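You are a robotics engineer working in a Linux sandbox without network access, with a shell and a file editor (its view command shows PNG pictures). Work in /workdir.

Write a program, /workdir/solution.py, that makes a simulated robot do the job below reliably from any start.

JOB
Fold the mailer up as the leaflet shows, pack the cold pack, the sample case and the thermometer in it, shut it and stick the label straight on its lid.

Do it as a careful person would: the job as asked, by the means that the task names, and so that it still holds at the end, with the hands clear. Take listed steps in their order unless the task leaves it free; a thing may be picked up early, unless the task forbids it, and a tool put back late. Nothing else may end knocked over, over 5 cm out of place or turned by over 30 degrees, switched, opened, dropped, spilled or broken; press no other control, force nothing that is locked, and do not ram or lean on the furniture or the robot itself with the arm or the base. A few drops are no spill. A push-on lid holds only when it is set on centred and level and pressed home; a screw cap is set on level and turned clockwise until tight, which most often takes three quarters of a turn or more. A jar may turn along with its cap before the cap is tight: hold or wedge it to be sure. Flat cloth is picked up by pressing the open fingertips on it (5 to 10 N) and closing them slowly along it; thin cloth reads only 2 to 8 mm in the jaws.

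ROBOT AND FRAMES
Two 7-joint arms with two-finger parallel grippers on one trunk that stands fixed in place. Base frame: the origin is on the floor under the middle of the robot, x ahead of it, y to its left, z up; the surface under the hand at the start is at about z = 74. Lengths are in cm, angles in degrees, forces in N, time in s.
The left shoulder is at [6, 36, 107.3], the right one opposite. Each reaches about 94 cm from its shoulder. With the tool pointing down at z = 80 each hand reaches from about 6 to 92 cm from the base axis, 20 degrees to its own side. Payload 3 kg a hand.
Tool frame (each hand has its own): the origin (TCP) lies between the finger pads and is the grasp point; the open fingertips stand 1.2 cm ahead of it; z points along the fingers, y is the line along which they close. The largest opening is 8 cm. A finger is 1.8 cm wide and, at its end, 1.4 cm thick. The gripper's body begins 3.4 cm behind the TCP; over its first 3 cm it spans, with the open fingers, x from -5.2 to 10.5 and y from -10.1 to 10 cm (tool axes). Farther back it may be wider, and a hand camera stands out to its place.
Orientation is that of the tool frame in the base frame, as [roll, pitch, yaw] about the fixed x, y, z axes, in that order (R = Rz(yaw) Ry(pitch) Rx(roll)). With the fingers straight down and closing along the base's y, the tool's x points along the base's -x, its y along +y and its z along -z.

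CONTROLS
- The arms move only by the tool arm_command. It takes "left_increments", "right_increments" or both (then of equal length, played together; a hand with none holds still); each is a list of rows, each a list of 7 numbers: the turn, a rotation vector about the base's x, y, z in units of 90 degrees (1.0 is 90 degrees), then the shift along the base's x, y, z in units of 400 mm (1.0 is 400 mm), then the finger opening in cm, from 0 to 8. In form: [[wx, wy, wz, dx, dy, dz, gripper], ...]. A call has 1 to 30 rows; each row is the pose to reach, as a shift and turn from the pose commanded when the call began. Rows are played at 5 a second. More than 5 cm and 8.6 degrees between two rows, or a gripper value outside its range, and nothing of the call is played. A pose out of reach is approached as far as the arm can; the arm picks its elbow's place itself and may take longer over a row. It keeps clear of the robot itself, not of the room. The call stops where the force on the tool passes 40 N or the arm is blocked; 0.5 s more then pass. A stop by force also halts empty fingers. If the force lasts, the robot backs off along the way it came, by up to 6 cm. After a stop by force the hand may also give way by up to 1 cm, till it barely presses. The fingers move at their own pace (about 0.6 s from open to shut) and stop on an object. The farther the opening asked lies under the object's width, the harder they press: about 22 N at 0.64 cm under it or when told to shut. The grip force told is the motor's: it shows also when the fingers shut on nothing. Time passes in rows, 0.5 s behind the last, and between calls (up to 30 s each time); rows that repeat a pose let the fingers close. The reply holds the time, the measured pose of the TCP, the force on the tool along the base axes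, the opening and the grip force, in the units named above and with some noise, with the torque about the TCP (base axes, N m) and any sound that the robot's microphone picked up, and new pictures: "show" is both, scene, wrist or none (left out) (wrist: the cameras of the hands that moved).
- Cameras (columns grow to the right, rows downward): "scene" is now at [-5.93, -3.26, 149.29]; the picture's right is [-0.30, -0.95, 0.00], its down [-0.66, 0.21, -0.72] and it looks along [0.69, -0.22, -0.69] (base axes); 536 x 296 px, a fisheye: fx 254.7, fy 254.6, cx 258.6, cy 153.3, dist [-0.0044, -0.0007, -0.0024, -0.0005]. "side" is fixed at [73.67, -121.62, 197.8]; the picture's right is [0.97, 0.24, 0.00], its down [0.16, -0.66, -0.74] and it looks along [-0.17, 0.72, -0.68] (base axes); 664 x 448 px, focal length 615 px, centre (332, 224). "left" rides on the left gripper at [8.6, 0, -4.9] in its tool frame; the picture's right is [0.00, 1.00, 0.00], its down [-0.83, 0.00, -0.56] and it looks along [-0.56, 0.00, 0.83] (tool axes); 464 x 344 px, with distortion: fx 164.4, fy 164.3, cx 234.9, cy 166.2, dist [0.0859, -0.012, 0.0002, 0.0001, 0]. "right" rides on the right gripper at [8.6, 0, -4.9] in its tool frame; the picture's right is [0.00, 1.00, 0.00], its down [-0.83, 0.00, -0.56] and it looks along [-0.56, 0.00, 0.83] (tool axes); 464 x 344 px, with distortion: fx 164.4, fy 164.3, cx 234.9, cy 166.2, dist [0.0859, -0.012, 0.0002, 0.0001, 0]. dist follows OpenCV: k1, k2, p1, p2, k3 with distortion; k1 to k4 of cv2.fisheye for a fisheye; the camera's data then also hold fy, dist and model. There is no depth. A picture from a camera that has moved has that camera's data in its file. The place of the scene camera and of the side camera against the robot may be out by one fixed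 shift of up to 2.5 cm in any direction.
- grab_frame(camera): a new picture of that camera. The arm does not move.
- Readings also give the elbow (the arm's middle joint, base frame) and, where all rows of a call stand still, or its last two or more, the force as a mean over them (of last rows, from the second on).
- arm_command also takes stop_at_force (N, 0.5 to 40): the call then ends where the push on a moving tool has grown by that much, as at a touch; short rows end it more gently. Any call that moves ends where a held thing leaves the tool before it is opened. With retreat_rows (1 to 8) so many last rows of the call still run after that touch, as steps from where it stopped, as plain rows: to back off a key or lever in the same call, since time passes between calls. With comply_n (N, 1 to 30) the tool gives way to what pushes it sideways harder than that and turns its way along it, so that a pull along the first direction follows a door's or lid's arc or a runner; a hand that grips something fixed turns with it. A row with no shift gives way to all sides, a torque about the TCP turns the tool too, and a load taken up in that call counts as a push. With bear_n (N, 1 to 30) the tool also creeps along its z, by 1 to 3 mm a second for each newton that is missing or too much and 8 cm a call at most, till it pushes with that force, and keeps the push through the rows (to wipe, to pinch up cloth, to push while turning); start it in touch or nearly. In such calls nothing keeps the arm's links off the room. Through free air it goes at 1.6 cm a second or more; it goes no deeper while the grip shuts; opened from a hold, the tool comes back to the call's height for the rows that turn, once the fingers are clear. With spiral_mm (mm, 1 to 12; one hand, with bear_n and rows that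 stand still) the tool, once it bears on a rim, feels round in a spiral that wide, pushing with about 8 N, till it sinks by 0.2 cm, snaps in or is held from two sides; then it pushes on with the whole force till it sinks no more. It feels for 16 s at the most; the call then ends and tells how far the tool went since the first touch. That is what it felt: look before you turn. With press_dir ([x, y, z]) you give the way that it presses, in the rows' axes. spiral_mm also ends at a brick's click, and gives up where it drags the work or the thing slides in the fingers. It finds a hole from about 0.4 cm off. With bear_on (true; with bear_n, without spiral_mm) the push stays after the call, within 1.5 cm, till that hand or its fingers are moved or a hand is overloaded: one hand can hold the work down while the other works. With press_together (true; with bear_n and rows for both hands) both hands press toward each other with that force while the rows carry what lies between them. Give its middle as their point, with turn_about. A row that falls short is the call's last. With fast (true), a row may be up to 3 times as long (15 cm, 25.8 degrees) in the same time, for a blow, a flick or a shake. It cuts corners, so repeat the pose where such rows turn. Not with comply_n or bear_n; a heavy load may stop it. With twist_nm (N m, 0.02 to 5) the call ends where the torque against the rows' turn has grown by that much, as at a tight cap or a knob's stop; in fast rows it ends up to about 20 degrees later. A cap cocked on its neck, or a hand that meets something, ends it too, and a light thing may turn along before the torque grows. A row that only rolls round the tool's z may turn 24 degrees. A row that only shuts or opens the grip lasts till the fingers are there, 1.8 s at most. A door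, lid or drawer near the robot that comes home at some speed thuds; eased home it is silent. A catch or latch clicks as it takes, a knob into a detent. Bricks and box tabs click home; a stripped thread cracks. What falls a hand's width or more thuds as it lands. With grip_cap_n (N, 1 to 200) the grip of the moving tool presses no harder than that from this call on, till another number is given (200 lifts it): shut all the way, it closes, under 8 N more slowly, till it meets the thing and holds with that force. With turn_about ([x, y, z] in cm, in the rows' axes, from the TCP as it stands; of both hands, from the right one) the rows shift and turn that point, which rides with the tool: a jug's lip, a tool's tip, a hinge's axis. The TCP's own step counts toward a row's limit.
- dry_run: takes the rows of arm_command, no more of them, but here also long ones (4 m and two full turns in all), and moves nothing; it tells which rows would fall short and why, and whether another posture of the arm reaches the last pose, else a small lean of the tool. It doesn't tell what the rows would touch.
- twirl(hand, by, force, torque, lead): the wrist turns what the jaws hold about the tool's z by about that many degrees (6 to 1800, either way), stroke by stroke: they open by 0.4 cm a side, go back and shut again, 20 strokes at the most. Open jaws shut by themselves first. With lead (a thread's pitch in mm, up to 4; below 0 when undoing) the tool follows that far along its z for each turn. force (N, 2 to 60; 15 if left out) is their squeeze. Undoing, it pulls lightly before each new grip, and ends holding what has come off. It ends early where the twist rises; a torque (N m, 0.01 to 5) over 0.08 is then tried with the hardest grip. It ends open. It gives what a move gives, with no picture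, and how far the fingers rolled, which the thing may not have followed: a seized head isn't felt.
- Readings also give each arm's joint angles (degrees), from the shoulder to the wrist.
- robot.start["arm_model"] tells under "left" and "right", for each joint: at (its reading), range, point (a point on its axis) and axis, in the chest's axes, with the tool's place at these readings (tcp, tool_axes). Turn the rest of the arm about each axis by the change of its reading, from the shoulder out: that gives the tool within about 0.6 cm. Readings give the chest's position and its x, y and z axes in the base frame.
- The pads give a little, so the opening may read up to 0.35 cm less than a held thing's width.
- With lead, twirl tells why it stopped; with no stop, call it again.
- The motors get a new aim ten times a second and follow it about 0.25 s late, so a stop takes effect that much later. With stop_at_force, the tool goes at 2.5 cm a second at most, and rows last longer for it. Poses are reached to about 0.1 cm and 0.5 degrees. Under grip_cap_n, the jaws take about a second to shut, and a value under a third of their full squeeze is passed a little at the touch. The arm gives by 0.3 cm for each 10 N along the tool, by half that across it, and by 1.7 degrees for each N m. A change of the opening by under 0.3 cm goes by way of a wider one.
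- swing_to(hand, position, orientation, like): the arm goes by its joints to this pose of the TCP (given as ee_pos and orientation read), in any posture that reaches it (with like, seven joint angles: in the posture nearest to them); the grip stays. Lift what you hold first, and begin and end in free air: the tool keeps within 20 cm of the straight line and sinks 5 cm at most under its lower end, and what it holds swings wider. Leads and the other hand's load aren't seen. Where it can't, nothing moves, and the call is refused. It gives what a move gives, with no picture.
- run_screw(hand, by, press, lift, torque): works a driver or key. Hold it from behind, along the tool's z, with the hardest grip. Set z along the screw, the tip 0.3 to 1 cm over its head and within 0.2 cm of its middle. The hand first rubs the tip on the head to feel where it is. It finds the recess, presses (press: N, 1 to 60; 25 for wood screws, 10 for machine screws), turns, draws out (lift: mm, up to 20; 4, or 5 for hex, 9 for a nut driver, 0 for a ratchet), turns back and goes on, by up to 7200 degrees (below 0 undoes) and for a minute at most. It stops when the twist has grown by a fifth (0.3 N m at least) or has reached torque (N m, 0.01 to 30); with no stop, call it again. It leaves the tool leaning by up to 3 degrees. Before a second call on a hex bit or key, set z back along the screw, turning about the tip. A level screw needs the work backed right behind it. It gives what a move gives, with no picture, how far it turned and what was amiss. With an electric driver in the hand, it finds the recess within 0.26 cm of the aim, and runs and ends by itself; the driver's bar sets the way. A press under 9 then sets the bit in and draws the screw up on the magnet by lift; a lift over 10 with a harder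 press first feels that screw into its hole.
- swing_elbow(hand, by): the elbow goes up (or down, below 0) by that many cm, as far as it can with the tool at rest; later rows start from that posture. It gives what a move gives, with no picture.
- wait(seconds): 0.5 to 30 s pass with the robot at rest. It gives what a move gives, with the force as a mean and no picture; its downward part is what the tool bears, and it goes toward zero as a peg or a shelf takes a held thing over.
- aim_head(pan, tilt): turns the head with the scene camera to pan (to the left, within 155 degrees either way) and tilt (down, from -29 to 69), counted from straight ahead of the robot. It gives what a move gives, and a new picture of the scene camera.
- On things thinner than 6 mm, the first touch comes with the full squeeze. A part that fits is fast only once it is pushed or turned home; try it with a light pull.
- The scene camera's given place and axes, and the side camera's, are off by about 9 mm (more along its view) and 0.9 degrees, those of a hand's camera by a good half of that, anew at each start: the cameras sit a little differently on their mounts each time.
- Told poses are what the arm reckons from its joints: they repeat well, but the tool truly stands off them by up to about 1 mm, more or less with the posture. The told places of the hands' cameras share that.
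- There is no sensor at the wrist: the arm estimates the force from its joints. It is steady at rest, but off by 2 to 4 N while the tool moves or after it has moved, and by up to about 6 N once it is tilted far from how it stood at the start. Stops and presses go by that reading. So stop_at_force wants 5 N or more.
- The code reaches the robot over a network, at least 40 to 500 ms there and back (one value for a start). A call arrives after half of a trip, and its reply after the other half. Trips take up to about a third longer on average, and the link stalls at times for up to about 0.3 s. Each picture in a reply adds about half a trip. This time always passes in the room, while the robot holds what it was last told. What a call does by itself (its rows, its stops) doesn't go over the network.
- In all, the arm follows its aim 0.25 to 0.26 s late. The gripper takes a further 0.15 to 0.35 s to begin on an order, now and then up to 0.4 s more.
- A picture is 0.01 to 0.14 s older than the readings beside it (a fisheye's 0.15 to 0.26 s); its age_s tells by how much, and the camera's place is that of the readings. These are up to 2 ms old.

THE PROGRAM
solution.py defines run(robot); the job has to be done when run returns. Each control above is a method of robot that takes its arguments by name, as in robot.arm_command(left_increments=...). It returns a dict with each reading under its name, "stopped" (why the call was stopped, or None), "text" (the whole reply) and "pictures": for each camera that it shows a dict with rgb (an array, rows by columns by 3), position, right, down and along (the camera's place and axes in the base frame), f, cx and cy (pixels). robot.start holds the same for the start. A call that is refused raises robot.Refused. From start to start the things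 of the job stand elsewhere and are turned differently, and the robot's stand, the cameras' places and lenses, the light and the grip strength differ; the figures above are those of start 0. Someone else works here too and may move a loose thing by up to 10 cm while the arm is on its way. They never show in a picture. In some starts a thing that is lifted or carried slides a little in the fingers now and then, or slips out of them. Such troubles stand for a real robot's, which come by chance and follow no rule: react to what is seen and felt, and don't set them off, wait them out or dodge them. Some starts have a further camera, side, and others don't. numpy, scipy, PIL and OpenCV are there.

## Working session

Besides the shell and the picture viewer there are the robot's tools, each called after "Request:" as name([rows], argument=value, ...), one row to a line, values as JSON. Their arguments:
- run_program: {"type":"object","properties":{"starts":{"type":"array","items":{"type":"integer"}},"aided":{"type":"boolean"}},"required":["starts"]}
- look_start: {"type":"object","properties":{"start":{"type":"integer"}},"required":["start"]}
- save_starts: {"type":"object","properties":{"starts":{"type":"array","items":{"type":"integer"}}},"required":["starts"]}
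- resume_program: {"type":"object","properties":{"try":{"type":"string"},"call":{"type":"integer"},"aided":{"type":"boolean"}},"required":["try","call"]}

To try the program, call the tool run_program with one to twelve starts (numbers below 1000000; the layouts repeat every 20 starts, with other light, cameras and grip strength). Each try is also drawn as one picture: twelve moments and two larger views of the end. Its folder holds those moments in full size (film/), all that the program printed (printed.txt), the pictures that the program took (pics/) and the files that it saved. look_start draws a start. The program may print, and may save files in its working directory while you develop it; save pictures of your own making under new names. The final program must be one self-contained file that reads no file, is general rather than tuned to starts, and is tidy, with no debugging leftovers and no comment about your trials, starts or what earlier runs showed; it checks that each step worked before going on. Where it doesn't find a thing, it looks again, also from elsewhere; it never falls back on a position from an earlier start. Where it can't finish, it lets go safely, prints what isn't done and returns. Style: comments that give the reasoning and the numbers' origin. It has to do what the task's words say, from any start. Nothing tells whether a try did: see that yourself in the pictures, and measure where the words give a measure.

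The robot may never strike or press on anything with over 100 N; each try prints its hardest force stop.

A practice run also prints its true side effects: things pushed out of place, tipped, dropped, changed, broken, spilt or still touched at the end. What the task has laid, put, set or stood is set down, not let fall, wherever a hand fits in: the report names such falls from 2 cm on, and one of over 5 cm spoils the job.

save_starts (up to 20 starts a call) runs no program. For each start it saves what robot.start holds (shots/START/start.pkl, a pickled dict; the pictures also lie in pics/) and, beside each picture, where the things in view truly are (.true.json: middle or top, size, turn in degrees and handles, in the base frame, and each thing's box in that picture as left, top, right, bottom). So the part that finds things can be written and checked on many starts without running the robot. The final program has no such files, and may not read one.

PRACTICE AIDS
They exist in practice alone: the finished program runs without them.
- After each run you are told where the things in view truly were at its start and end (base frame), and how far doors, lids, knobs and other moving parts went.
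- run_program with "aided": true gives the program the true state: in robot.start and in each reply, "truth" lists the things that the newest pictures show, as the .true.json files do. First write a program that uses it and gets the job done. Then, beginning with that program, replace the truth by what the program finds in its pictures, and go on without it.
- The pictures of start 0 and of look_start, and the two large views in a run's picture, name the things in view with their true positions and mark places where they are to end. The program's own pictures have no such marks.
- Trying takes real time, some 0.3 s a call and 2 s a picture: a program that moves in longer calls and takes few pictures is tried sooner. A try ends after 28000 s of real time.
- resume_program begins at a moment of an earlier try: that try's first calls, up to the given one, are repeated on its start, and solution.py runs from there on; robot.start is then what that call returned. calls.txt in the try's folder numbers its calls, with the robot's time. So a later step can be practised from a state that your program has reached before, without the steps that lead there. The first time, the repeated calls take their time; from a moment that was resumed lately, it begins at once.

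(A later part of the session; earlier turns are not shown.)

```bash
cd /workdir && ls && wc src/*.py && cat src/p3_rig.py
```

```text
dev
pics
runs
shots
solution.py
src
src_080
start0
     1    180   1435 src/am.py
   103    431   6072 src/dbg.py
   116    514   3598 src/p0_geo.py
    81    542   3645 src/p1_model.py
   197   1222   9996 src/p2_vision.py
   364   2242  18684 src/p3_rig.py
   243   1659  13150 src/p4_scene.py
   124   1186   6991 src/p5_poses.py
   388   2279  19657 src/p6_fold.py
   367   2065  18603 src/p7_pack.py
    60    229   2475 src/p8_run.py
    12     42    762 src/x.py
    35     97   1817 src/x1.py
  2091  12688 106885 total

# ---------------------------------------------------------------------------------------- arms

FULL_GRIP = 200      # this cap on the grip's force lifts it
EASY, HARD = 5, 80   # marks on the scale of Arm.strain
NECK = (-6, 0)        # where the robot's head stands, between the elbows


def cut_up(ways, step=4.0, turn=8.0):
    """Cuts the hands' ways into rows of at most `step` cm and `turn` degrees, kept in time."""
    count = max(map(len, ways.values()))
    ways = {hand: way + way[-1:] * (count - len(way)) for hand, way in ways.items()}
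    rows = []
    for i in range(count - 1):
        legs = {h: (way[i], way[i + 1], turn_between(way[i].R, way[i + 1].R)) for h, way in ways.items()}
        parts = int(np.ceil(max(max(np.linalg.norm(b.tip - a.tip) / step, np.linalg.norm(w) / turn, 1)
                                for a, b, w in legs.values())))
        for k in np.arange(1, parts + 1) / parts:
            rows.append({h: Pose(a.tip + k * (b.tip - a.tip),
                                 Rotation.from_rotvec(k * w, degrees=True).as_matrix() @ a.R, b.grip)
                         for h, (a, b, w) in legs.items()})
    return rows


class Arm:
    """One arm's kinematics, to foresee where the robot is going to put its joints and its elbow."""

    def __init__(self, hand, start):
        self.hand, self.model = hand, start['arm_model'][hand]
        self.chest = np.array(start['chest position'])
        self.shoulder = self.chest + self.model['point'][0]
        self.low, self.high = np.transpose(self.model['range'])

    def forward(self, joints):
        """The fingertips' place, the tool axes, a point on each joint, and the Jacobian."""
        model, R, shift, points, pivots = self.model, np.eye(3), self.chest, [], []
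        for point, axis, angle in zip(np.array(model['point']), model['axis'], joints - model['at']):
            points.append(R @ point + shift)
            pivots.append(R @ axis)
            R = R @ rot(axis, angle)
            shift = points[-1] - R @ point
        R, tcp = R @ np.transpose(model['tool_axes']), R @ model['tcp'] + shift
        tip = tcp + TIP * R[:, 2]
        return tip, R, np.array(points), np.c_[np.radians(np.cross(pivots, tip - points)), pivots].T

    def line(self, joints):
        """The middles of balls, 11 cm wide, that fill the shoulder (2), elbow, forearm (5) and wrist."""
        tip, R, points, jacobian = self.forward(joints)
        pivots = SIGN[self.hand] * jacobian[3:].T   # the left arm is the right one's mirror image
        forearm = np.array([(-32, 0), (-24, 1), (-16, 5), (-8, 7), (0, 7.5), (0, 0)]) @ pivots[4:6]
        return np.vstack([points[0] + np.outer([-6, 6], pivots[1]), points[3], points[4] + forearm,
                          tip - np.outer([25, 19, 13], R[:, 2])])

    def solve(self, joints, pose):
        """Joint angles for a pose, or None. Like the robot, it changes them as little as it can."""
        for _ in range(40):
            tip, R, _, jacobian = self.forward(joints)
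            error = np.r_[pose.tip - tip, turn_between(R, pose.R)]
            if abs(error).max() < 0.05:
                return joints
            change = np.linalg.pinv(jacobian) @ error
            joints = joints + change / max(1, abs(change).max() / 15)
        return None

    def elbow_way(self, joints, sign, count):
        """A chain of postures, 10 degrees apart, that leave the hand where it is."""
        pose, way = Pose(*self.forward(joints)[:2], 0), None
        for _ in range(count):
            free = np.linalg.svd(self.forward(joints)[3])[2][-1]
            way = free * (sign if way is None else np.sign(free @ way))
            joints = self.solve(joints + 10 * way, pose)
            if joints is None:
                return
            yield joints

    def postures(self, pose):
        """Joint angles for a pose, all round the elbow's circle; some are past the joints' ends."""
        middle = (self.low + self.high) / 2
        for forearm, wrist in ((0, 55), (150, -10)):   # close to the shoulder, the wrist has to flip over
            first = self.solve(np.array([20, 10, 0, 125, forearm, wrist, -45.]), pose)
            if first is not None:
                for joints in (first, *self.elbow_way(first, 1, 25), *self.elbow_way(first, -1, 25)):
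                    yield wrap(joints - middle) + middle

    def strain(self, joints, other):
        """How awkward a posture is, beside the other arm's line. From HARD on it is not to be had."""
        line, play = self.line(joints), np.minimum(joints - self.low, self.high - joints)
        # Each margin is 0 at its limit and 1 where it begins to matter. The room's wall stands
        # 17.5 cm beside the left shoulder, and an elbow bulges by 11.
        margins = np.r_[(play - 1) / 6, (abs(self.shoulder[1]) + 6.5 - abs(line[2, 1])) / 5,
                        np.hypot(*line[2, :2] - NECK) / 12 - 1, (cdist(line, other).min() - 11) / 4,
                        (cdist(line[:2], line[4:]).min() - 12) / 4]
        twist = (joints[2] / 25) ** 2 + (joints[4] / 30) ** 2   # of the upper arm and of the forearm
        return HARD * np.sum(np.maximum(0, 1 - margins) ** 2) + twist

    def relief(self, joints, other, worth):
        """The postures that lead to a nearby easier one, if that takes off enough strain."""
        strain = self.strain(joints, other)
        options = [(strain - worth, [])]
        for sign in (1, -1) if strain > worth else ():
            chain = []
            for posture in self.elbow_way(joints, sign, 12):
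                chain, there = chain + [posture], self.strain(posture, other)
                if there > strain + 3:
                    break
                options.append((there + 0.4 * len(chain), chain))
        return min(options, key=lambda option: option[0])[1]

    def follow(self, joints, pose, other):
        """The posture for a next pose (or None), and whether the robot would find it by itself.

        Near a singular posture its joints race, and may end up with the wrist flipped over.
        """
        own_choice = self.solve(joints, pose)
        if own_choice is None or abs(own_choice - joints).max() < 25:
            return own_choice, True
        return min([own_choice, *self.postures(pose)],
                   key=lambda near: np.linalg.norm(near - joints) + self.strain(near, other)), False

    def forecast(self, joints, poses, other):
        """The worst strain on a way, with the elbow swung as the need arises."""
        worst = 0
        for pose in poses:
            before, (joints, _) = joints, self.follow(joints, pose, other)
            if joints is None or abs(joints - before).max() > 60 or worst > 2 * HARD:
                return np.inf
            joints = [joints, *self.relief(joints, other, EASY)][-1]
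            worst = max(worst, self.strain(joints, other))
        return worst


class Rig:
    """Moves the hands to absolute poses; the robot itself only takes steps from its last aim."""

    def __init__(self, robot):
        self.robot = robot
        self.reading = robot.start
        self.arms = {hand: Arm(hand, robot.start) for hand in HANDS}
        self.mount = {hand: np.zeros(6) for hand in HANDS}   # each camera's error, once measured
        self.cast = {hand: np.zeros(3) for hand in HANDS}    # the table top's tints in each camera
        self.aim = {hand: self.pose(hand) for hand in HANDS}
        self.clicks = 0

    def pose(self, hand):
        R = Rotation.from_euler('xyz', self.reading[hand + '_orientation'], degrees=True).as_matrix()
        return Pose(self.reading[hand + '_ee_pos'] + TIP * R[:, 2], R, self.opening(hand))

    def opening(self, hand):
        return self.reading[hand + '_opening']

    def force(self, hand):
        return np.array(self.reading[hand + '_contact_force'])

    def joints(self, hand):
        return np.array(self.reading[hand + '_joint angles'])

    def line(self, hand):
        return self.arms[hand].line(self.joints(hand))

    def shape(self):
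        """Blocks round both hands and forearms, which hide things from the cameras."""
        blocks, ball = [], 7.5 * np.r_[np.eye(3), -np.eye(3)]
        for hand in HANDS:
            pose, line = self.pose(hand), self.line(hand)
            blocks += [pose.tip + block @ pose.R.T for block in hand_shape(pose.grip)]
            blocks += [np.r_[a + ball, b + ball] for a, b in zip(line[2:], line[3:-1])]
        return blocks

    def posture(self, hand, pose, *then):
        """The easiest joint angles for a pose and a way on from there (or None), and their strain."""
        arm, other = self.arms[hand], self.line(OTHER[hand])
        way = [row[hand] for row in cut_up({hand: [pose, *then]})]
        kinds = []
        for joints in sorted(arm.postures(pose), key=lambda joints: arm.strain(joints, other)):
            if len(kinds) < 1 + 3 * bool(then) and all(np.linalg.norm(joints - kind) > 80 for kind in kinds):
                kinds.append(joints)
        return min(((joints, arm.forecast(joints, [pose] + way, other) + k) for k, joints in enumerate(kinds)),
                   key=lambda option: option[1], default=(None, np.inf))

    def sync(self, hand):
        self.aim[hand] = self.pose(hand)._replace(grip=self.aim[hand].grip)

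    def play(self, rows, **options):
        """One call of the robot. Returns why it stopped, if it did."""
        for hand in rows[0]:
            start = self.aim[hand]
            options[hand + '_increments'] = [
                [*turn_between(start.R, p.R) / 90,
                 *(p.tip - start.tip - TIP * (p.R - start.R)[:, 2]) / 40, float(np.clip(p.grip, 0, 8))]
                for p in (row[hand] for row in rows)]
        self.reading = self.robot.arm_command(**options)
        self.aim.update(rows[-1])
        self.clicks += self.reading['text'].count('click')
        if self.reading['stopped']:
            for hand in HANDS:   # a stop makes both arms aim where they stand
                self.sync(hand)
        return self.reading['stopped']

    def easy_rows(self, rows, worth):
        """Swings the elbows, if the first row needs that; tells how many rows then go without it.

        Left to itself, a wrist that is pushed toward its shoulder swivels round like a castor,
        into the other arm's way, and an elbow wanders out to the wall.
        """
        joints = {hand: self.joints(hand) for hand in HANDS}
        for count, row in enumerate(rows):
            for hand, arm in sorted(self.arms.items(), key=lambda entry: entry[0] not in row):
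                other = self.arms[OTHER[hand]].line(joints[OTHER[hand]])
                before = joints[hand]
                if hand in row:
                    joints[hand], smooth = arm.follow(before, row[hand], other)
                    if joints[hand] is None or abs(joints[hand] - before).max() > 60:
                        raise OutOfReach('a pose is out of reach')
                    if not smooth:
                        if count:
                            return count
                        self.go_by_joints(hand, row[hand], joints[hand])
                for joints[hand] in arm.relief(joints[hand], other, worth):
                    if count:
                        return count
                    self.go_by_joints(hand, self.aim[hand], joints[hand])
                if arm.strain(joints[hand], other) > max(1.5 * HARD, arm.strain(before, other) + 1):
                    raise OutOfReach('the arm cannot go that way')
        return len(rows)

    def together(self, ways, step=4.0, turn=8.0, rest=0):
        """Moves hands through lists of poses, then lets them rest for some rows."""
        rows = cut_up({hand: [self.aim[hand], *way] for hand, way in ways.items()}, step, turn)
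        rows += rows[-1:] * rest
        aims, restarts = dict(self.aim), 0
        while rows:
            call = rows[:self.easy_rows(rows[:30], EASY if step > 0.7 else 4 * EASY)]   # fine work is left in peace
            stopped = self.play(call)
            # Card that turns between the fingers reads as a lost load, and card that slips under
            # a resting hand as a knock. Go on from there, and give that hand its push back.
            harmless = stopped and ('left the tool' in stopped or 'force' in stopped and
                                    any(f'({hand} hand)' in stopped for hand in HANDS if hand not in ways))
            if harmless and restarts < 4:
                restarts += 1
                rows = [{**aims, **row} for row in rows[np.argmin([self.distance(row) for row in call]):]]
                continue
            if stopped:
                raise Failed('the arm stopped: ' + stopped)
            if 'out of reach' in self.reading['text']:
                short = self.distance(call[-1])
                for hand in ways:
                    if f'{hand} hand out of reach' in self.reading['text']:
                        self.sync(hand)
                if short > 1:
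                    raise OutOfReach('a pose is out of reach')
            rows = rows[len(call):]

    def distance(self, row):
        """How far the hands are from a row; 5 degrees count as 1 cm."""
        return max(np.linalg.norm(p.tip - self.pose(h).tip)
                   + np.linalg.norm(turn_between(p.R, self.pose(h).R)) / 5 for h, p in row.items())

    def move(self, hand, *poses, **pace):
        self.together({hand: list(poses)}, **pace)

    def shift(self, hand, by, **pace):
        self.move(hand, self.aim[hand]._replace(tip=self.aim[hand].tip + by), **pace)

    def travel(self, hand, pose):
        """Goes through free air: straight if that is easy, or if there is no room to swing."""
        height = min(self.aim[hand].tip[2], pose.tip[2]) - TABLE_Z   # a swing may dip by up to 5 cm
        way = [row[hand] for row in cut_up({hand: [self.aim[hand], pose]})]
        strain = self.arms[hand].forecast(self.joints(hand), way, self.line(OTHER[hand]))
        if height > 8.5 and strain > (HARD / 3 if height > 11 else HARD):
            self.swing(hand, pose)
        self.move(hand, pose)

    def rise(self, hand, height):
        for stop in (min(12, height), height):
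            aim = self.aim[hand]
            if aim.tip[2] < TABLE_Z + stop - 0.1:
                self.travel(hand, aim._replace(tip=np.r_[aim.tip[:2], TABLE_Z + stop]))

    def draw_back(self, hand, by):
        self.shift(hand, -by * self.aim[hand].R[:, 2])

    def grip(self, hand, opening):
        self.move(hand, self.aim[hand]._replace(grip=opening), rest=3)
        return self.opening(hand)

    def squeeze(self, hand, force, opening=0):
        """Sets the grip's greatest force from now on, and works the fingers with it."""
        self.play([{hand: self.aim[hand]._replace(grip=opening)}] * 7, grip_cap_n=force)

    def touch(self, hand, depth, force=5):
        """Lowers the hand till it feels a force; returns the fingertips' height, or None."""
        down = raised(self.aim[hand], -depth)
        rows = cut_up({hand: [self.aim[hand], down]}, 0.08)   # a stop comes 0.25 s late: 1 mm at this pace
        for i in range(0, len(rows), 30):
            if self.play(rows[i:i + 30], stop_at_force=force):
                return self.pose(hand).tip[2] - TABLE_Z
        return None

    def trim(self, hand, pose):
        """Moves to a pose and takes out the millimetre by which the arm may miss it."""
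        self.move(hand, pose, step=0.15)
        for _ in range(2):
            error = pose.tip - self.pose(hand).tip
            if abs(error[2]) > 0.025 or np.linalg.norm(error) > 0.07:
                self.shift(hand, error, step=0.15)

    def press(self, hand, pose, force):
        """Sets the fingers down on card that lies about 0.4 cm under a pose, and pushes on it."""
        self.move(hand, raised(pose, 6), pose)
        free = self.force(hand)
        if self.touch(hand, 1.5) is None:
            raise Failed('the fingers met nothing')
        for share in (0.5, 0.9, 1):   # arm and card give 0.45 cm for 10 N; any side push is let out
            self.shift(hand, 0.045 * (self.force(hand) - free - share * force * Z), step=0.15)

    def swing(self, hand, pose, *then):
        """Goes through free air by the joints, into the easiest posture for what is to follow."""
        joints, strain = self.posture(hand, pose, *then)
        if strain > 2 * HARD:
            raise OutOfReach('a pose is out of reach')
        if not self.go_by_joints(hand, pose, joints):
            self.move(hand, pose._replace(grip=self.aim[hand].grip))

    def go_by_joints(self, hand, pose, joints):
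        """Tells whether the robot has found a way into that posture."""
        try:
            self.reading = self.robot.swing_to(
                hand=hand, position=(pose.tip - TIP * pose.R[:, 2]).tolist(), like=joints.tolist(),
                orientation=Rotation.from_matrix(pose.R).as_euler('xyz', degrees=True).tolist())
        except self.robot.Refused:
            return False
        self.aim[hand] = pose._replace(grip=self.aim[hand].grip)
        if self.reading['stopped']:
            self.sync(hand)
            raise Failed('the arm stopped: ' + self.reading['stopped'])
        return True

    def home(self, hand):
        """Parks a hand on its own side, above the raised lid's height, with its elbow up."""
        aim, side = self.aim[hand], -SIGN[hand]
        self.travel(hand, aim._replace(tip=BASE.point([50, side * min(side * aim.tip[1] + 8, 31), 28])))
        self.swing(hand, BASE.pose([47, 31 * side, 28], axes(180), aim.grip))

    def look(self, hand):
        self.reading = {**self.reading, **self.robot.grab_frame(camera=hand)}
        return View(self.reading['pictures'][hand], hand, self)

    def look_at(self, hand, target, azimuth, pitch, distance):
        """Takes a picture of a point. The camera looks straight down at a pitch of 34 degrees."""
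        R = axes(azimuth, azimuth + 180, pitch)
        camera = target - distance * R @ CAMERA_ALONG
        tip = camera - R @ (CAMERA_AT - TIP * Z)
        # With the wrist under 38 cm from the shoulder, the elbow would swing back toward the wall.
        ahead, aside, _ = tip - 22 * R[:, 2] - self.arms[hand].shoulder
        tip[0] += max(0, np.sqrt(max(0, 38 ** 2 - aside ** 2)) - ahead)
        pose = Pose(tip, R, 8)   # open fingers hide least
        if np.linalg.norm(turn_between(self.aim[hand].R, R)) > 75 or abs(self.joints(hand)[2]) > 15:
            self.swing(hand, pose)
        if self.distance({hand: pose}) > 1:
            self.travel(hand, pose)
        if self.opening(hand) < 7.5:
            self.grip(hand, 8)
        return self.look(hand)
```

```bash
cd /workdir && cat src/p7_pack.py src/p8_run.py
```

```text
# ------------------------------------------------------------------ packing, shutting, labelling

# Per item: the fingertips' height over its foot when it is gripped; in the box its u, the hand's
# lean (which lifts the hand's body over the nearer side wall) and the fingertips' height.
STOWAGE = {'cold pack': (0.45, 4.6, 11, 1.9), 'sample case': (0.45, -4.6, -11, 1.9),
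           'thermometer': (0.55, 0, 0, 2.55)}
HAND_RADIUS = 11.5


class Packer(Folder):
    """Packs the box and shuts it."""

    def __init__(self, rig):
        super().__init__(rig)
        self.picked_at = None   # where the left hand took up the item that it carries
        self.inside = None      # what the box looked like inside before that item

    def easiest(self, poses, stroke=0):
        """The easiest of some poses for the left hand, and its strain; nearness to the wall adds to it."""
        def strain(pose):
            gap = self.wall - (pose.tip + np.concatenate(hand_shape(0)) @ pose.R.T)[:, 1].max()
            way = self.gate(pose, 16), raised(pose, 6), pose, pose._replace(tip=pose.tip + stroke)
            return HARD * max(0, 1.5 - gap) + self.rig.posture('left', *way)[1]
        return min(((pose, strain(pose)) for pose in poses), key=lambda option: option[1])

    def grasps(self, name):
        return [self.items[name].pose(STOWAGE[name][0] * Z, axes(camera), ITEMS[name][0] + 2.2)
                for camera in (90, -90)]

    def free_spot(self, name, room):
        """The nearest spot for an item that the left hand can reach and get its fingers round."""
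        room = np.minimum(self.room_for(name), room)
        reach = np.linalg.norm((GRID - self.rig.arms['left'].shoulder)[..., :2], axis=-1)
        usable = (self.table_top(7) & (GRID_Y < self.wall - HAND_RADIUS - 1) & (GRID_Y > 18)
                  & (reach > 35) & (reach < 68))
        cost = (10 * np.maximum(0, np.hypot(*ITEMS[name][:2]) / 2 + 2 - room)
                + np.linalg.norm(GRID - self.items[name].origin, axis=-1))
        return GRID[usable][cost[usable].argmin()]

    def gate(self, pose, height):
        """The nearest pose at a height where the left hand can turn, off the wall and its shoulder."""
        return pose._replace(tip=BASE.point([max(pose.tip[0], 43), min(pose.tip[1], self.wall - 17), height]))

    def reach_item(self, name, pose, stroke=0):
        """Brings the left hand over an item and looks again; tells whether it still lies there."""
        rig, item, hover = self.rig, self.items[name], raised(pose, 6)
        if rig.distance({'left': hover}) > 12:
            self.leave_table(16)
            rig.swing('left', self.gate(hover, 16), hover, pose, pose._replace(tip=pose.tip + stroke))
        rig.move('left', hover._replace(grip=8), rest=2)
        if not self.spot_item(name, rig.look('left'), distance_to(GRID, item, footprint(name)) < 5):
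            self.leave_table(16)
            self.find_item(name)
            return False
        return apart(item, self.items[name], 180) < 3

    def leave_table(self, height):
        if self.rig.aim['left'].tip[2] < TABLE_Z + height:
            self.rig.rise('left', 4)
            self.rig.move('left', self.gate(self.rig.aim['left'], height), step=2.5)

    def draw_out(self, name):
        """The hand can't stand upright over this item: draws it out under its leaning fingertips."""
        item, (_, length, height) = self.items[name], ITEMS[name]
        mailer = FLAT if self.folds['right outer'] < 45 else [rect(-19, 19, -7, 8)]   # with room for a hand
        spot = self.free_spot(name, distance_to(GRID, self.box, mailer))
        leading_end = np.clip(item.local(spot)[1], 2 - length / 2, length / 2 - 2)
        contact = item.point([0, leading_end, height + 0.4])
        leans = axes(90, -70, 30), axes(-110, -70, 30), axes(-90, -55, 30), axes(0, 0, 30)
        poses = [Pose(contact + R @ (np.sign(R[2].round(2)) * [HALF_WIDTH, FINGER, 0]), R, 0) for R in leans]
        pose, _ = self.easiest(poses, spot - item.origin)
        if self.reach_item(name, pose, spot - item.origin):
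            self.rig.press('left', pose._replace(tip=pose.tip + self.items[name].origin - item.origin), 4)
            self.rig.shift('left', spot - self.items[name].origin, step=0.3)
            self.rig.rise('left', 7)
            self.items[name] = Frame(*spot[:2], item.yaw)

    def pick(self, name):
        for _ in range(6):
            pose, strain = self.easiest(self.grasps(name))
            if strain > HARD / 4:
                self.draw_out(name)
            elif self.reach_item(name, pose):
                pose, strain = self.easiest([min(self.grasps(name), key=lambda p: self.rig.distance({'left': p}))])
                if strain < HARD:
                    self.rig.move('left', raised(pose, 3), pose, step=1.5)
                    self.rig.grip('left', 0)
                    self.picked_at = pose
                    return self.feel_item(name)
        raise Failed(f'the hand does not get at the {name}')

    def feel_item(self, name):
        if abs(self.rig.opening('left') - ITEMS[name][0]) > 0.5:
            raise Failed(f'the {name} is not in the fingers')

    def release(self, by):
        self.picked_at = None
        self.rig.grip('left', self.rig.opening('left') + by)

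    def put_back(self):
        """Sets a carried item down where it came from."""
        rig, pose = self.rig, self.picked_at
        if pose and rig.opening('left') > 1:
            above = Pose(pose.tip + 3 * Z, pose.R, 0)
            if rig.distance({'left': above}) > 6:
                self.leave_table(12)
                rig.swing('left', self.gate(above, 12), above)
            rig.move('left', above)
            rig.touch('left', 3)
            self.release(1.5)
        self.picked_at = None

    def clearance(self):
        """How far each point of the grid is from where the mailer is, or is going to be folded."""
        place, room = self.box.place(), distance_to(GRID, self.box, [rect(-5, 5, -16, 0)])
        for step in ('back wall', 'left flap', 'right ears', 'left roll'):
            for place in [place] + self.way(place, step):
                room = np.minimum(room, distance_to(GRID, Frame(*place), FLAT if step == 'back wall' else FLAPS))
        return room

    def make_way(self):
        """Sets aside the items that lie where the blank is going to be turned and folded."""
        room = self.clearance()
        for name in sorted(self.items, key=lambda name: -self.items[name].origin[1]):
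            if room[distance_to(GRID, self.items[name], footprint(name)) < 0.5].min() < 1:
                self.pick(name)
                item, spot = self.items[name], self.free_spot(name, room)
                for by in (3 * Z, spot - item.origin, -2 * Z):   # just over the other items
                    self.rig.shift('left', by, step=1.5)
                self.feel_item(name)
                self.rig.touch('left', 0.95)
                self.release(1.6)
                self.items[name] = Frame(*spot[:2], item.yaw)
                self.leave_table(12)
        self.rig.home('left')

    def look_inside(self):
        """The tints at each square centimetre inside the box, always seen from the same place."""
        view = self.rig.look_at('left', self.box.point([0, 0, 2]), self.box.yaw - 90, 22, 34)
        spots = np.dstack(np.meshgrid(np.arange(-8.5, 9), np.arange(-5., 6), 2))
        return sample(view.tints(), view.project(self.box.point(spots)))

    def in_box(self, name):
        """Whether the inside has changed over much of an item's area; glare spoils its own colour."""
        now = self.look_inside()
        changed = np.linalg.norm((now - self.inside) * [1, 1, 0.4], axis=-1) > 0.25
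        if changed.sum() < 0.5 * np.prod(ITEMS[name][:2]):
            return False
        self.inside = now
        return True

    def pack(self, name):
        rig, (_, u, lean, z) = self.rig, STOWAGE[name]
        self.watch('right')
        if self.inside is None:
            self.inside = self.look_inside()
        if name in self.items or not self.in_box(name):   # one that slipped may have landed inside
            self.find_item(name)
            self.pick(name)
            del self.items[name]
            R = axes(-90, 180, lean)
            self.leave_table(12)
            for spot in ([-28, -4, 12], [u, -1, 10]):   # it turns at the first, clear of the lid's wing
                self.feel_item(name)
                box = self.approach('left', lambda box: box.pose(spot, R))
            self.feel_item(name)
            rig.move('left', box.pose([u, 0.4, 9], R), box.pose([u, 0.4, z + 2.4], R), step=1.5)
            rig.touch('left', 2.4, 8)
            self.release(0.55)
            rig.draw_back('left', 9)
            rig.move('left', box.pose([-8, -6, 22], axes(-90), 8))
            if not self.in_box(name):
                raise Failed(f'the {name} is not in the box')

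    def take_side(self, hand):
        if self.holder != hand:
            self.let_go()
            self.watch(hand)
            box = self.approach(hand, lambda box: side_pose(box, hand, 4, 7))
            self.rig.move(hand, side_pose(box, hand, 4, 4), side_pose(box, hand, 3))
            self.pinch(hand, side_pose(box, hand), 3 * CARD)
        self.carry(self.way(self.box.place(), 'box'))
        self.watch(OTHER[hand])

    def fold_wing(self, hand):
        """Pushes a wing round and pinches it nearly flat on the lid; it then stays square."""
        self.take_side(OTHER[hand])
        rig, box = self.rig, self.box
        aside = raised(wing_pose(box, hand, 0, -4, 3), 6)
        rig.swing(hand, aside._replace(tip=aside.tip - 7 * box.R[:, 1]))
        rig.move(hand, aside, wing_pose(box, hand, 0, 1.2, 3), wing_pose(box, hand, 0, 1.2))
        rig.move(hand, *[wing_pose(box, hand, a) for a in (15, 30, 50, 70, 90, 110, 130, 155)], step=0.6)
        rig.move(hand, lid_edge_pose(box, hand, 6.3, -0.45, 1.05), rest=3)
        rig.move(hand, *[wing_pose(box, hand, a) for a in (155, 130, 110, 91)],
                 wing_pose(box, hand, 90, 0, 2), step=0.6)
        rig.move(hand, aside._replace(tip=aside.tip - 7 * box.R[:, 1]))
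        self.folds[hand + ' wing'] = 90
        self.check(hand, **{hand + '_wing': 75})

    def fold_tuck(self):
        """Creases the tuck far enough for a finger to get behind it."""
        self.take_side('left')
        rig, box = self.rig, self.box
        rig.move('right', tuck_pinch_pose(box, 90, 0, 6, 9), tuck_pinch_pose(box, 90, 0, 6))
        if abs(rig.grip('right', 0) - CARD) > 0.2:
            raise Failed('the fingers have missed the tuck')
        rig.move('right', *[tuck_pinch_pose(box, *angles) for angles in
                            ((92, 15), (98, 35), (105, 55), (112, 72), (95, 35))], turn=4)
        rig.grip('right', 3)
        rig.draw_back('right', 6)
        self.folds['tuck'] = 32
        self.check('right', tuck=22)

    def shut_lid(self):
        """One finger on the tuck brings the lid down and steers the tuck in behind the front wall."""
        rig = self.rig
        if self.folds['lid'] < 15:
            self.take_side('right')
            self.let_go()
        self.watch('left')
        box = self.approach('left', lambda box: box.pose([0, 9, 28], axes(180)))
        if self.crowding(box.place(), [rect(-11, 11, 0, 16)]) > 1.5:
            raise Failed('there is no room for a hand behind the box')

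        def steer(*stages):   # a lid that is partly down already is taken from where it is
            rig.move('left', *[tuck_push_pose(box, min(lid, 95 - self.folds['lid']), max(tuck, self.folds['tuck']), *gap)
                               for lid, tuck, *gap in stages], step=0.6, turn=4)

        def backstop(u, v, z):   # the right hand keeps the box from sliding away under that push
            return box.pose([u, 7.55 + v, 5.3 + z], axes(90, 90, 28), 8)
        steer((95, 33, 1), (95, 38), (93, 52), (90, 68), (87, 86), (82, 97), (72, 106), (56, 110))
        rig.swing('right', backstop(26, 2, 14))
        rig.move('right', backstop(0, 2.5, 3), backstop(0, 1.5, 0))
        rig.move('right', backstop(0, 0, 0), step=0.5)
        steer((46, 112), (36, 112), (27, 112), (22, 109), (19, 105))
        # The tuck is in. The fingers go down before the wall, so that the hand's body shuts the lid.
        rig.move('left', *[box.pose([0, -10.2, z], rot(X, 5) @ axes(180, 180, lean))
                           for z, lean in ((6.5, 20), (2.6, 0))], step=0.4, turn=3)
        rig.touch('left', 1.8, 12)
        rig.rise('left', 16)
        rig.move('right', backstop(0, 2.5, 3), backstop(26, 2, 14))
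        self.folds.update(lid=90, tuck=89, back=90)
        self.check('left', lid=84, tuck=75)


# The label is held 1.5 cm from its free end, sloping down from the fingers: the least slope at
# which the hand's body clears the table.
PINCH, SLOPE = -3.25, 42


class Labeller(Packer):
    """Takes the label from its feeder to the lid."""

    def __init__(self, rig):
        super().__init__(rig)
        self.hold = None   # of the label in the right hand: its shift (u, v), and the hand's turn on it

    def label_pose(self, frame, v, z, grip=0):
        """The pose that brings the label's pinched spot to (v, z) over a frame, in line with it."""
        *shift, turn = self.hold
        return frame.pose([0, v, z] - rot(X, -SLOPE) @ [*shift, 0],
                          rot(X, 90 - SLOPE) @ axes(180 * (turn > 0), 0, turn), grip)

    def label_place(self):
        """As in the leaflet: upright on the lid, a little right of its middle."""
        return Frame(*self.box.point(1.5 * X)[:2], self.box.yaw, TABLE_Z + LID_TOP)

    def peel_label(self):
        rig = self.rig
        rig.home('left')

        def astride(back, grip, up=0):
            return self.label_pose(self.label, -2.35 - back * cosd(SLOPE), back * sind(SLOPE) + up, grip)

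        def way_in():
            above = astride(3.5, 5, 5)
            return above._replace(tip=above.tip - 8 * above.R[:, 2]), above, astride(3.5, 5), astride(1.2, 5)

        def strain(turn):   # the fingers come from the left corner: the arm can't get straight before the feeder
            self.hold = (0, 0, turn)
            return abs(turn) + rig.posture('right', *way_in(), astride(0, 0, 8))[1]
        self.see_label()
        self.hold = (0, 0, min((-45, -54, -62, -70), key=strain))
        rig.swing('right', *way_in())
        rig.move('right', *way_in(), step=1)
        rig.move('right', astride(1.2, 2.5, 0.2), rest=3)
        rig.move('right', astride(1.2, 0, 0.6), rest=3)
        rig.move('right', *[self.label_pose(self.label, *spot) for spot in
                            ((-3.25, 1.8), (-2.95, 2.8), (-2.45, 4.8), (-2.25, 7.8))], step=0.3)
        rig.draw_back('right', 8)

    def holds_label(self):
        return self.hold is not None and self.rig.opening('right') < 0.15

    def inspect(self, hover):
        """The left camera, from behind, measures the box's place and how the label sits in the hand."""
        for azimuth, pitch, distance in ((15, 0, 36), (25, -10, 38), (5, 10, 38)):
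            view = self.rig.look_at('left', hover.point(-3 * Z), azimuth, pitch, distance)
            held = hover.hinged(PINCH, -SLOPE)

            def draw(values):
                u, v, turn, droop = values
                corners = (block_shape(LABEL)[0] - PINCH * Y) @ (rot(X, -droop) @ rot(Z, turn)).T
                return [view.pixels([corners + [u, v + PINCH, 0]], held)]
            guesses = itertools.product((-1, 0, 1), (0, 1), range(-40, 41, 10), (0, 10))
            guess = max(guesses, key=lambda values: view.votes['paper'][
                fill(view.votes['paper'].shape, [draw(values)[0][0] / 2]) > 0].sum())
            off, share = fit_outline([view], 'paper', draw, guess, np.array([1, 0.5, 10, 5]), (5, 4, 3))
            if self.see_box(view) and share > 0.6:
                return off[:3]
        raise Failed('the label is not in sight in the fingers')

    def stick_label(self):
        """The far end lands first, and the label bends as the fingers come down."""
        rig, place = self.rig, self.label_place()
        rig.travel('right', self.label_pose(place, -0.8, 9))
        rig.move('right', *[self.label_pose(place, *spot) for spot in
                            ((-0.8, 6.3), (-1.95, 5), (-2.75, 3.6), (-3.1, 2.5), (-3.15, 1.8))], step=0.3)
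        # The glue clings to the lower finger too, so the other hand pins the far end down first.
        pin = place.pose([0, 3.1, 1.2], axes(90, 90, 35), 1.5)
        rig.travel('left', raised(pin, 6))
        rig.press('left', pin, 5)
        rig.move('right', self.label_pose(place, -2.75, 2.25, 1.2), rest=3)
        rig.move('right', self.label_pose(place, -8, 2.25, 1.2), step=0.25)
        self.hold = None
        rig.draw_back('right', 6)
        rig.draw_back('left', 16)

    def lay_label(self):
        if not self.holds_label():
            self.watch('left')
            self.peel_label()
        for _ in range(3):
            place = self.label_place()
            hover = Frame(*place.point(2.25 * Y)[:2], place.yaw, place.origin[2] + 10)
            self.rig.travel('right', self.label_pose(hover, PINCH, 0))
            u, v, turn = self.inspect(hover)
            self.hold = np.add(self.hold, (u, v, -turn))
            if apart(place, self.label_place()) < 1 and abs(turn) < 5:
                break
        self.stick_label()

    def press_label(self):
        rig = self.rig
        for hand in HANDS:
            rig.rise(hand, 16)
            rig.home(hand)
        label = self.see_stuck_label()
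        rig.travel('left', label.pose([0, 3.8, 6], axes(-90), 2))
        for v in (3.8, 1.9, 0, -1.9, -3.8):   # a fingertip's width at a time, toward the loose end
            rig.move('left', label.pose([0, v, 2.5], axes(-90), 2), label.pose([0, v, 0.6], axes(-90), 2))
            rig.touch('left', 1.5, 6)
            rig.rise('left', 9)
        self.see_stuck_label()

    def see_stuck_label(self):
        self.rig.rise('left', 18)
        self.check('left', lid=82)
        place = self.label_place()
        for turn, pitch in ((-90, 25), (-135, 10)):
            view = self.rig.look_at('left', place.origin, place.yaw + turn, pitch, 26)
            label, share = fit_block(view, 'paper', LABEL, place, 2)
            if share > 0.6 and abs(wrap(label.yaw - place.yaw, 180)) < 8 and apart(label, place, 180) < 4:
                return Frame(*label.origin[:2], place.yaw, place.origin[2])
        raise Failed('the label does not lie straight on the lid')

    def back_off(self):
        """Takes both hands off whatever they touch and parks them, as far as that can be done."""
        rig = self.rig
        with suppress(Failed, rig.robot.Refused):
            self.put_back()
        for hand in sorted(HANDS, key=lambda hand: (hand == self.holder, -rig.pose(hand).tip[2])):
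            with suppress(Failed, rig.robot.Refused):
                rig.sync(hand)
                if hand == self.holder:
                    self.let_go()
                elif rig.aim[hand].tip[2] < TABLE_Z + 22:
                    if rig.opening(hand) > 0.15:
                        rig.grip(hand, min(8, rig.opening(hand) + 3))
                    rig.draw_back(hand, 7)
                rig.rise(hand, 22)
                rig.home(hand)


def run(robot):
    job = Labeller(Rig(robot))
    todo = steps(job)
    while todo:
        name, step, *args = todo[0]
        for _ in range(TRIES):
            try:
                step(*args)
                break
            except (Failed, robot.Refused) as why:
                print(f'Could not {name}: {why}.')
                job.back_off()
        else:
            if job.holds_label():   # it only comes off the finger by being stuck down
                with suppress(Failed, robot.Refused):
                    job.stick_label()
                job.back_off()
            print('Not done: ' + ', '.join(name for name, *_ in todo) + '.')
            return
        del todo[0]


def steps(job):
    return [('find the things', job.survey),
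            ('make room for the blank', job.make_way),
            ('fold the front wall', job.lift_front_wall),
            ('fold the back wall', job.fold_back_wall),
            ('fold the left ears', job.fold_left_ears),
            ('raise the left flap', job.raise_left_flap),
            ('lock the left side', job.lock_left_side),
            ('fold the right ears', job.fold_right_ears),
            ('raise the right flap', job.raise_right_flap),
            ('lock the right side', job.lock_right_side),
            *[(f'pack the {name}', job.pack, name) for name in ITEMS],
            ('fold the right wing', job.fold_wing, 'right'),
            ('fold the tuck', job.fold_tuck),
            ('fold the left wing', job.fold_wing, 'left'),
            ('shut the lid', job.shut_lid),
            ('lay the label on', job.lay_label),
            ('press the label on', job.press_label),
            ('take the hands away', job.back_off)]
```

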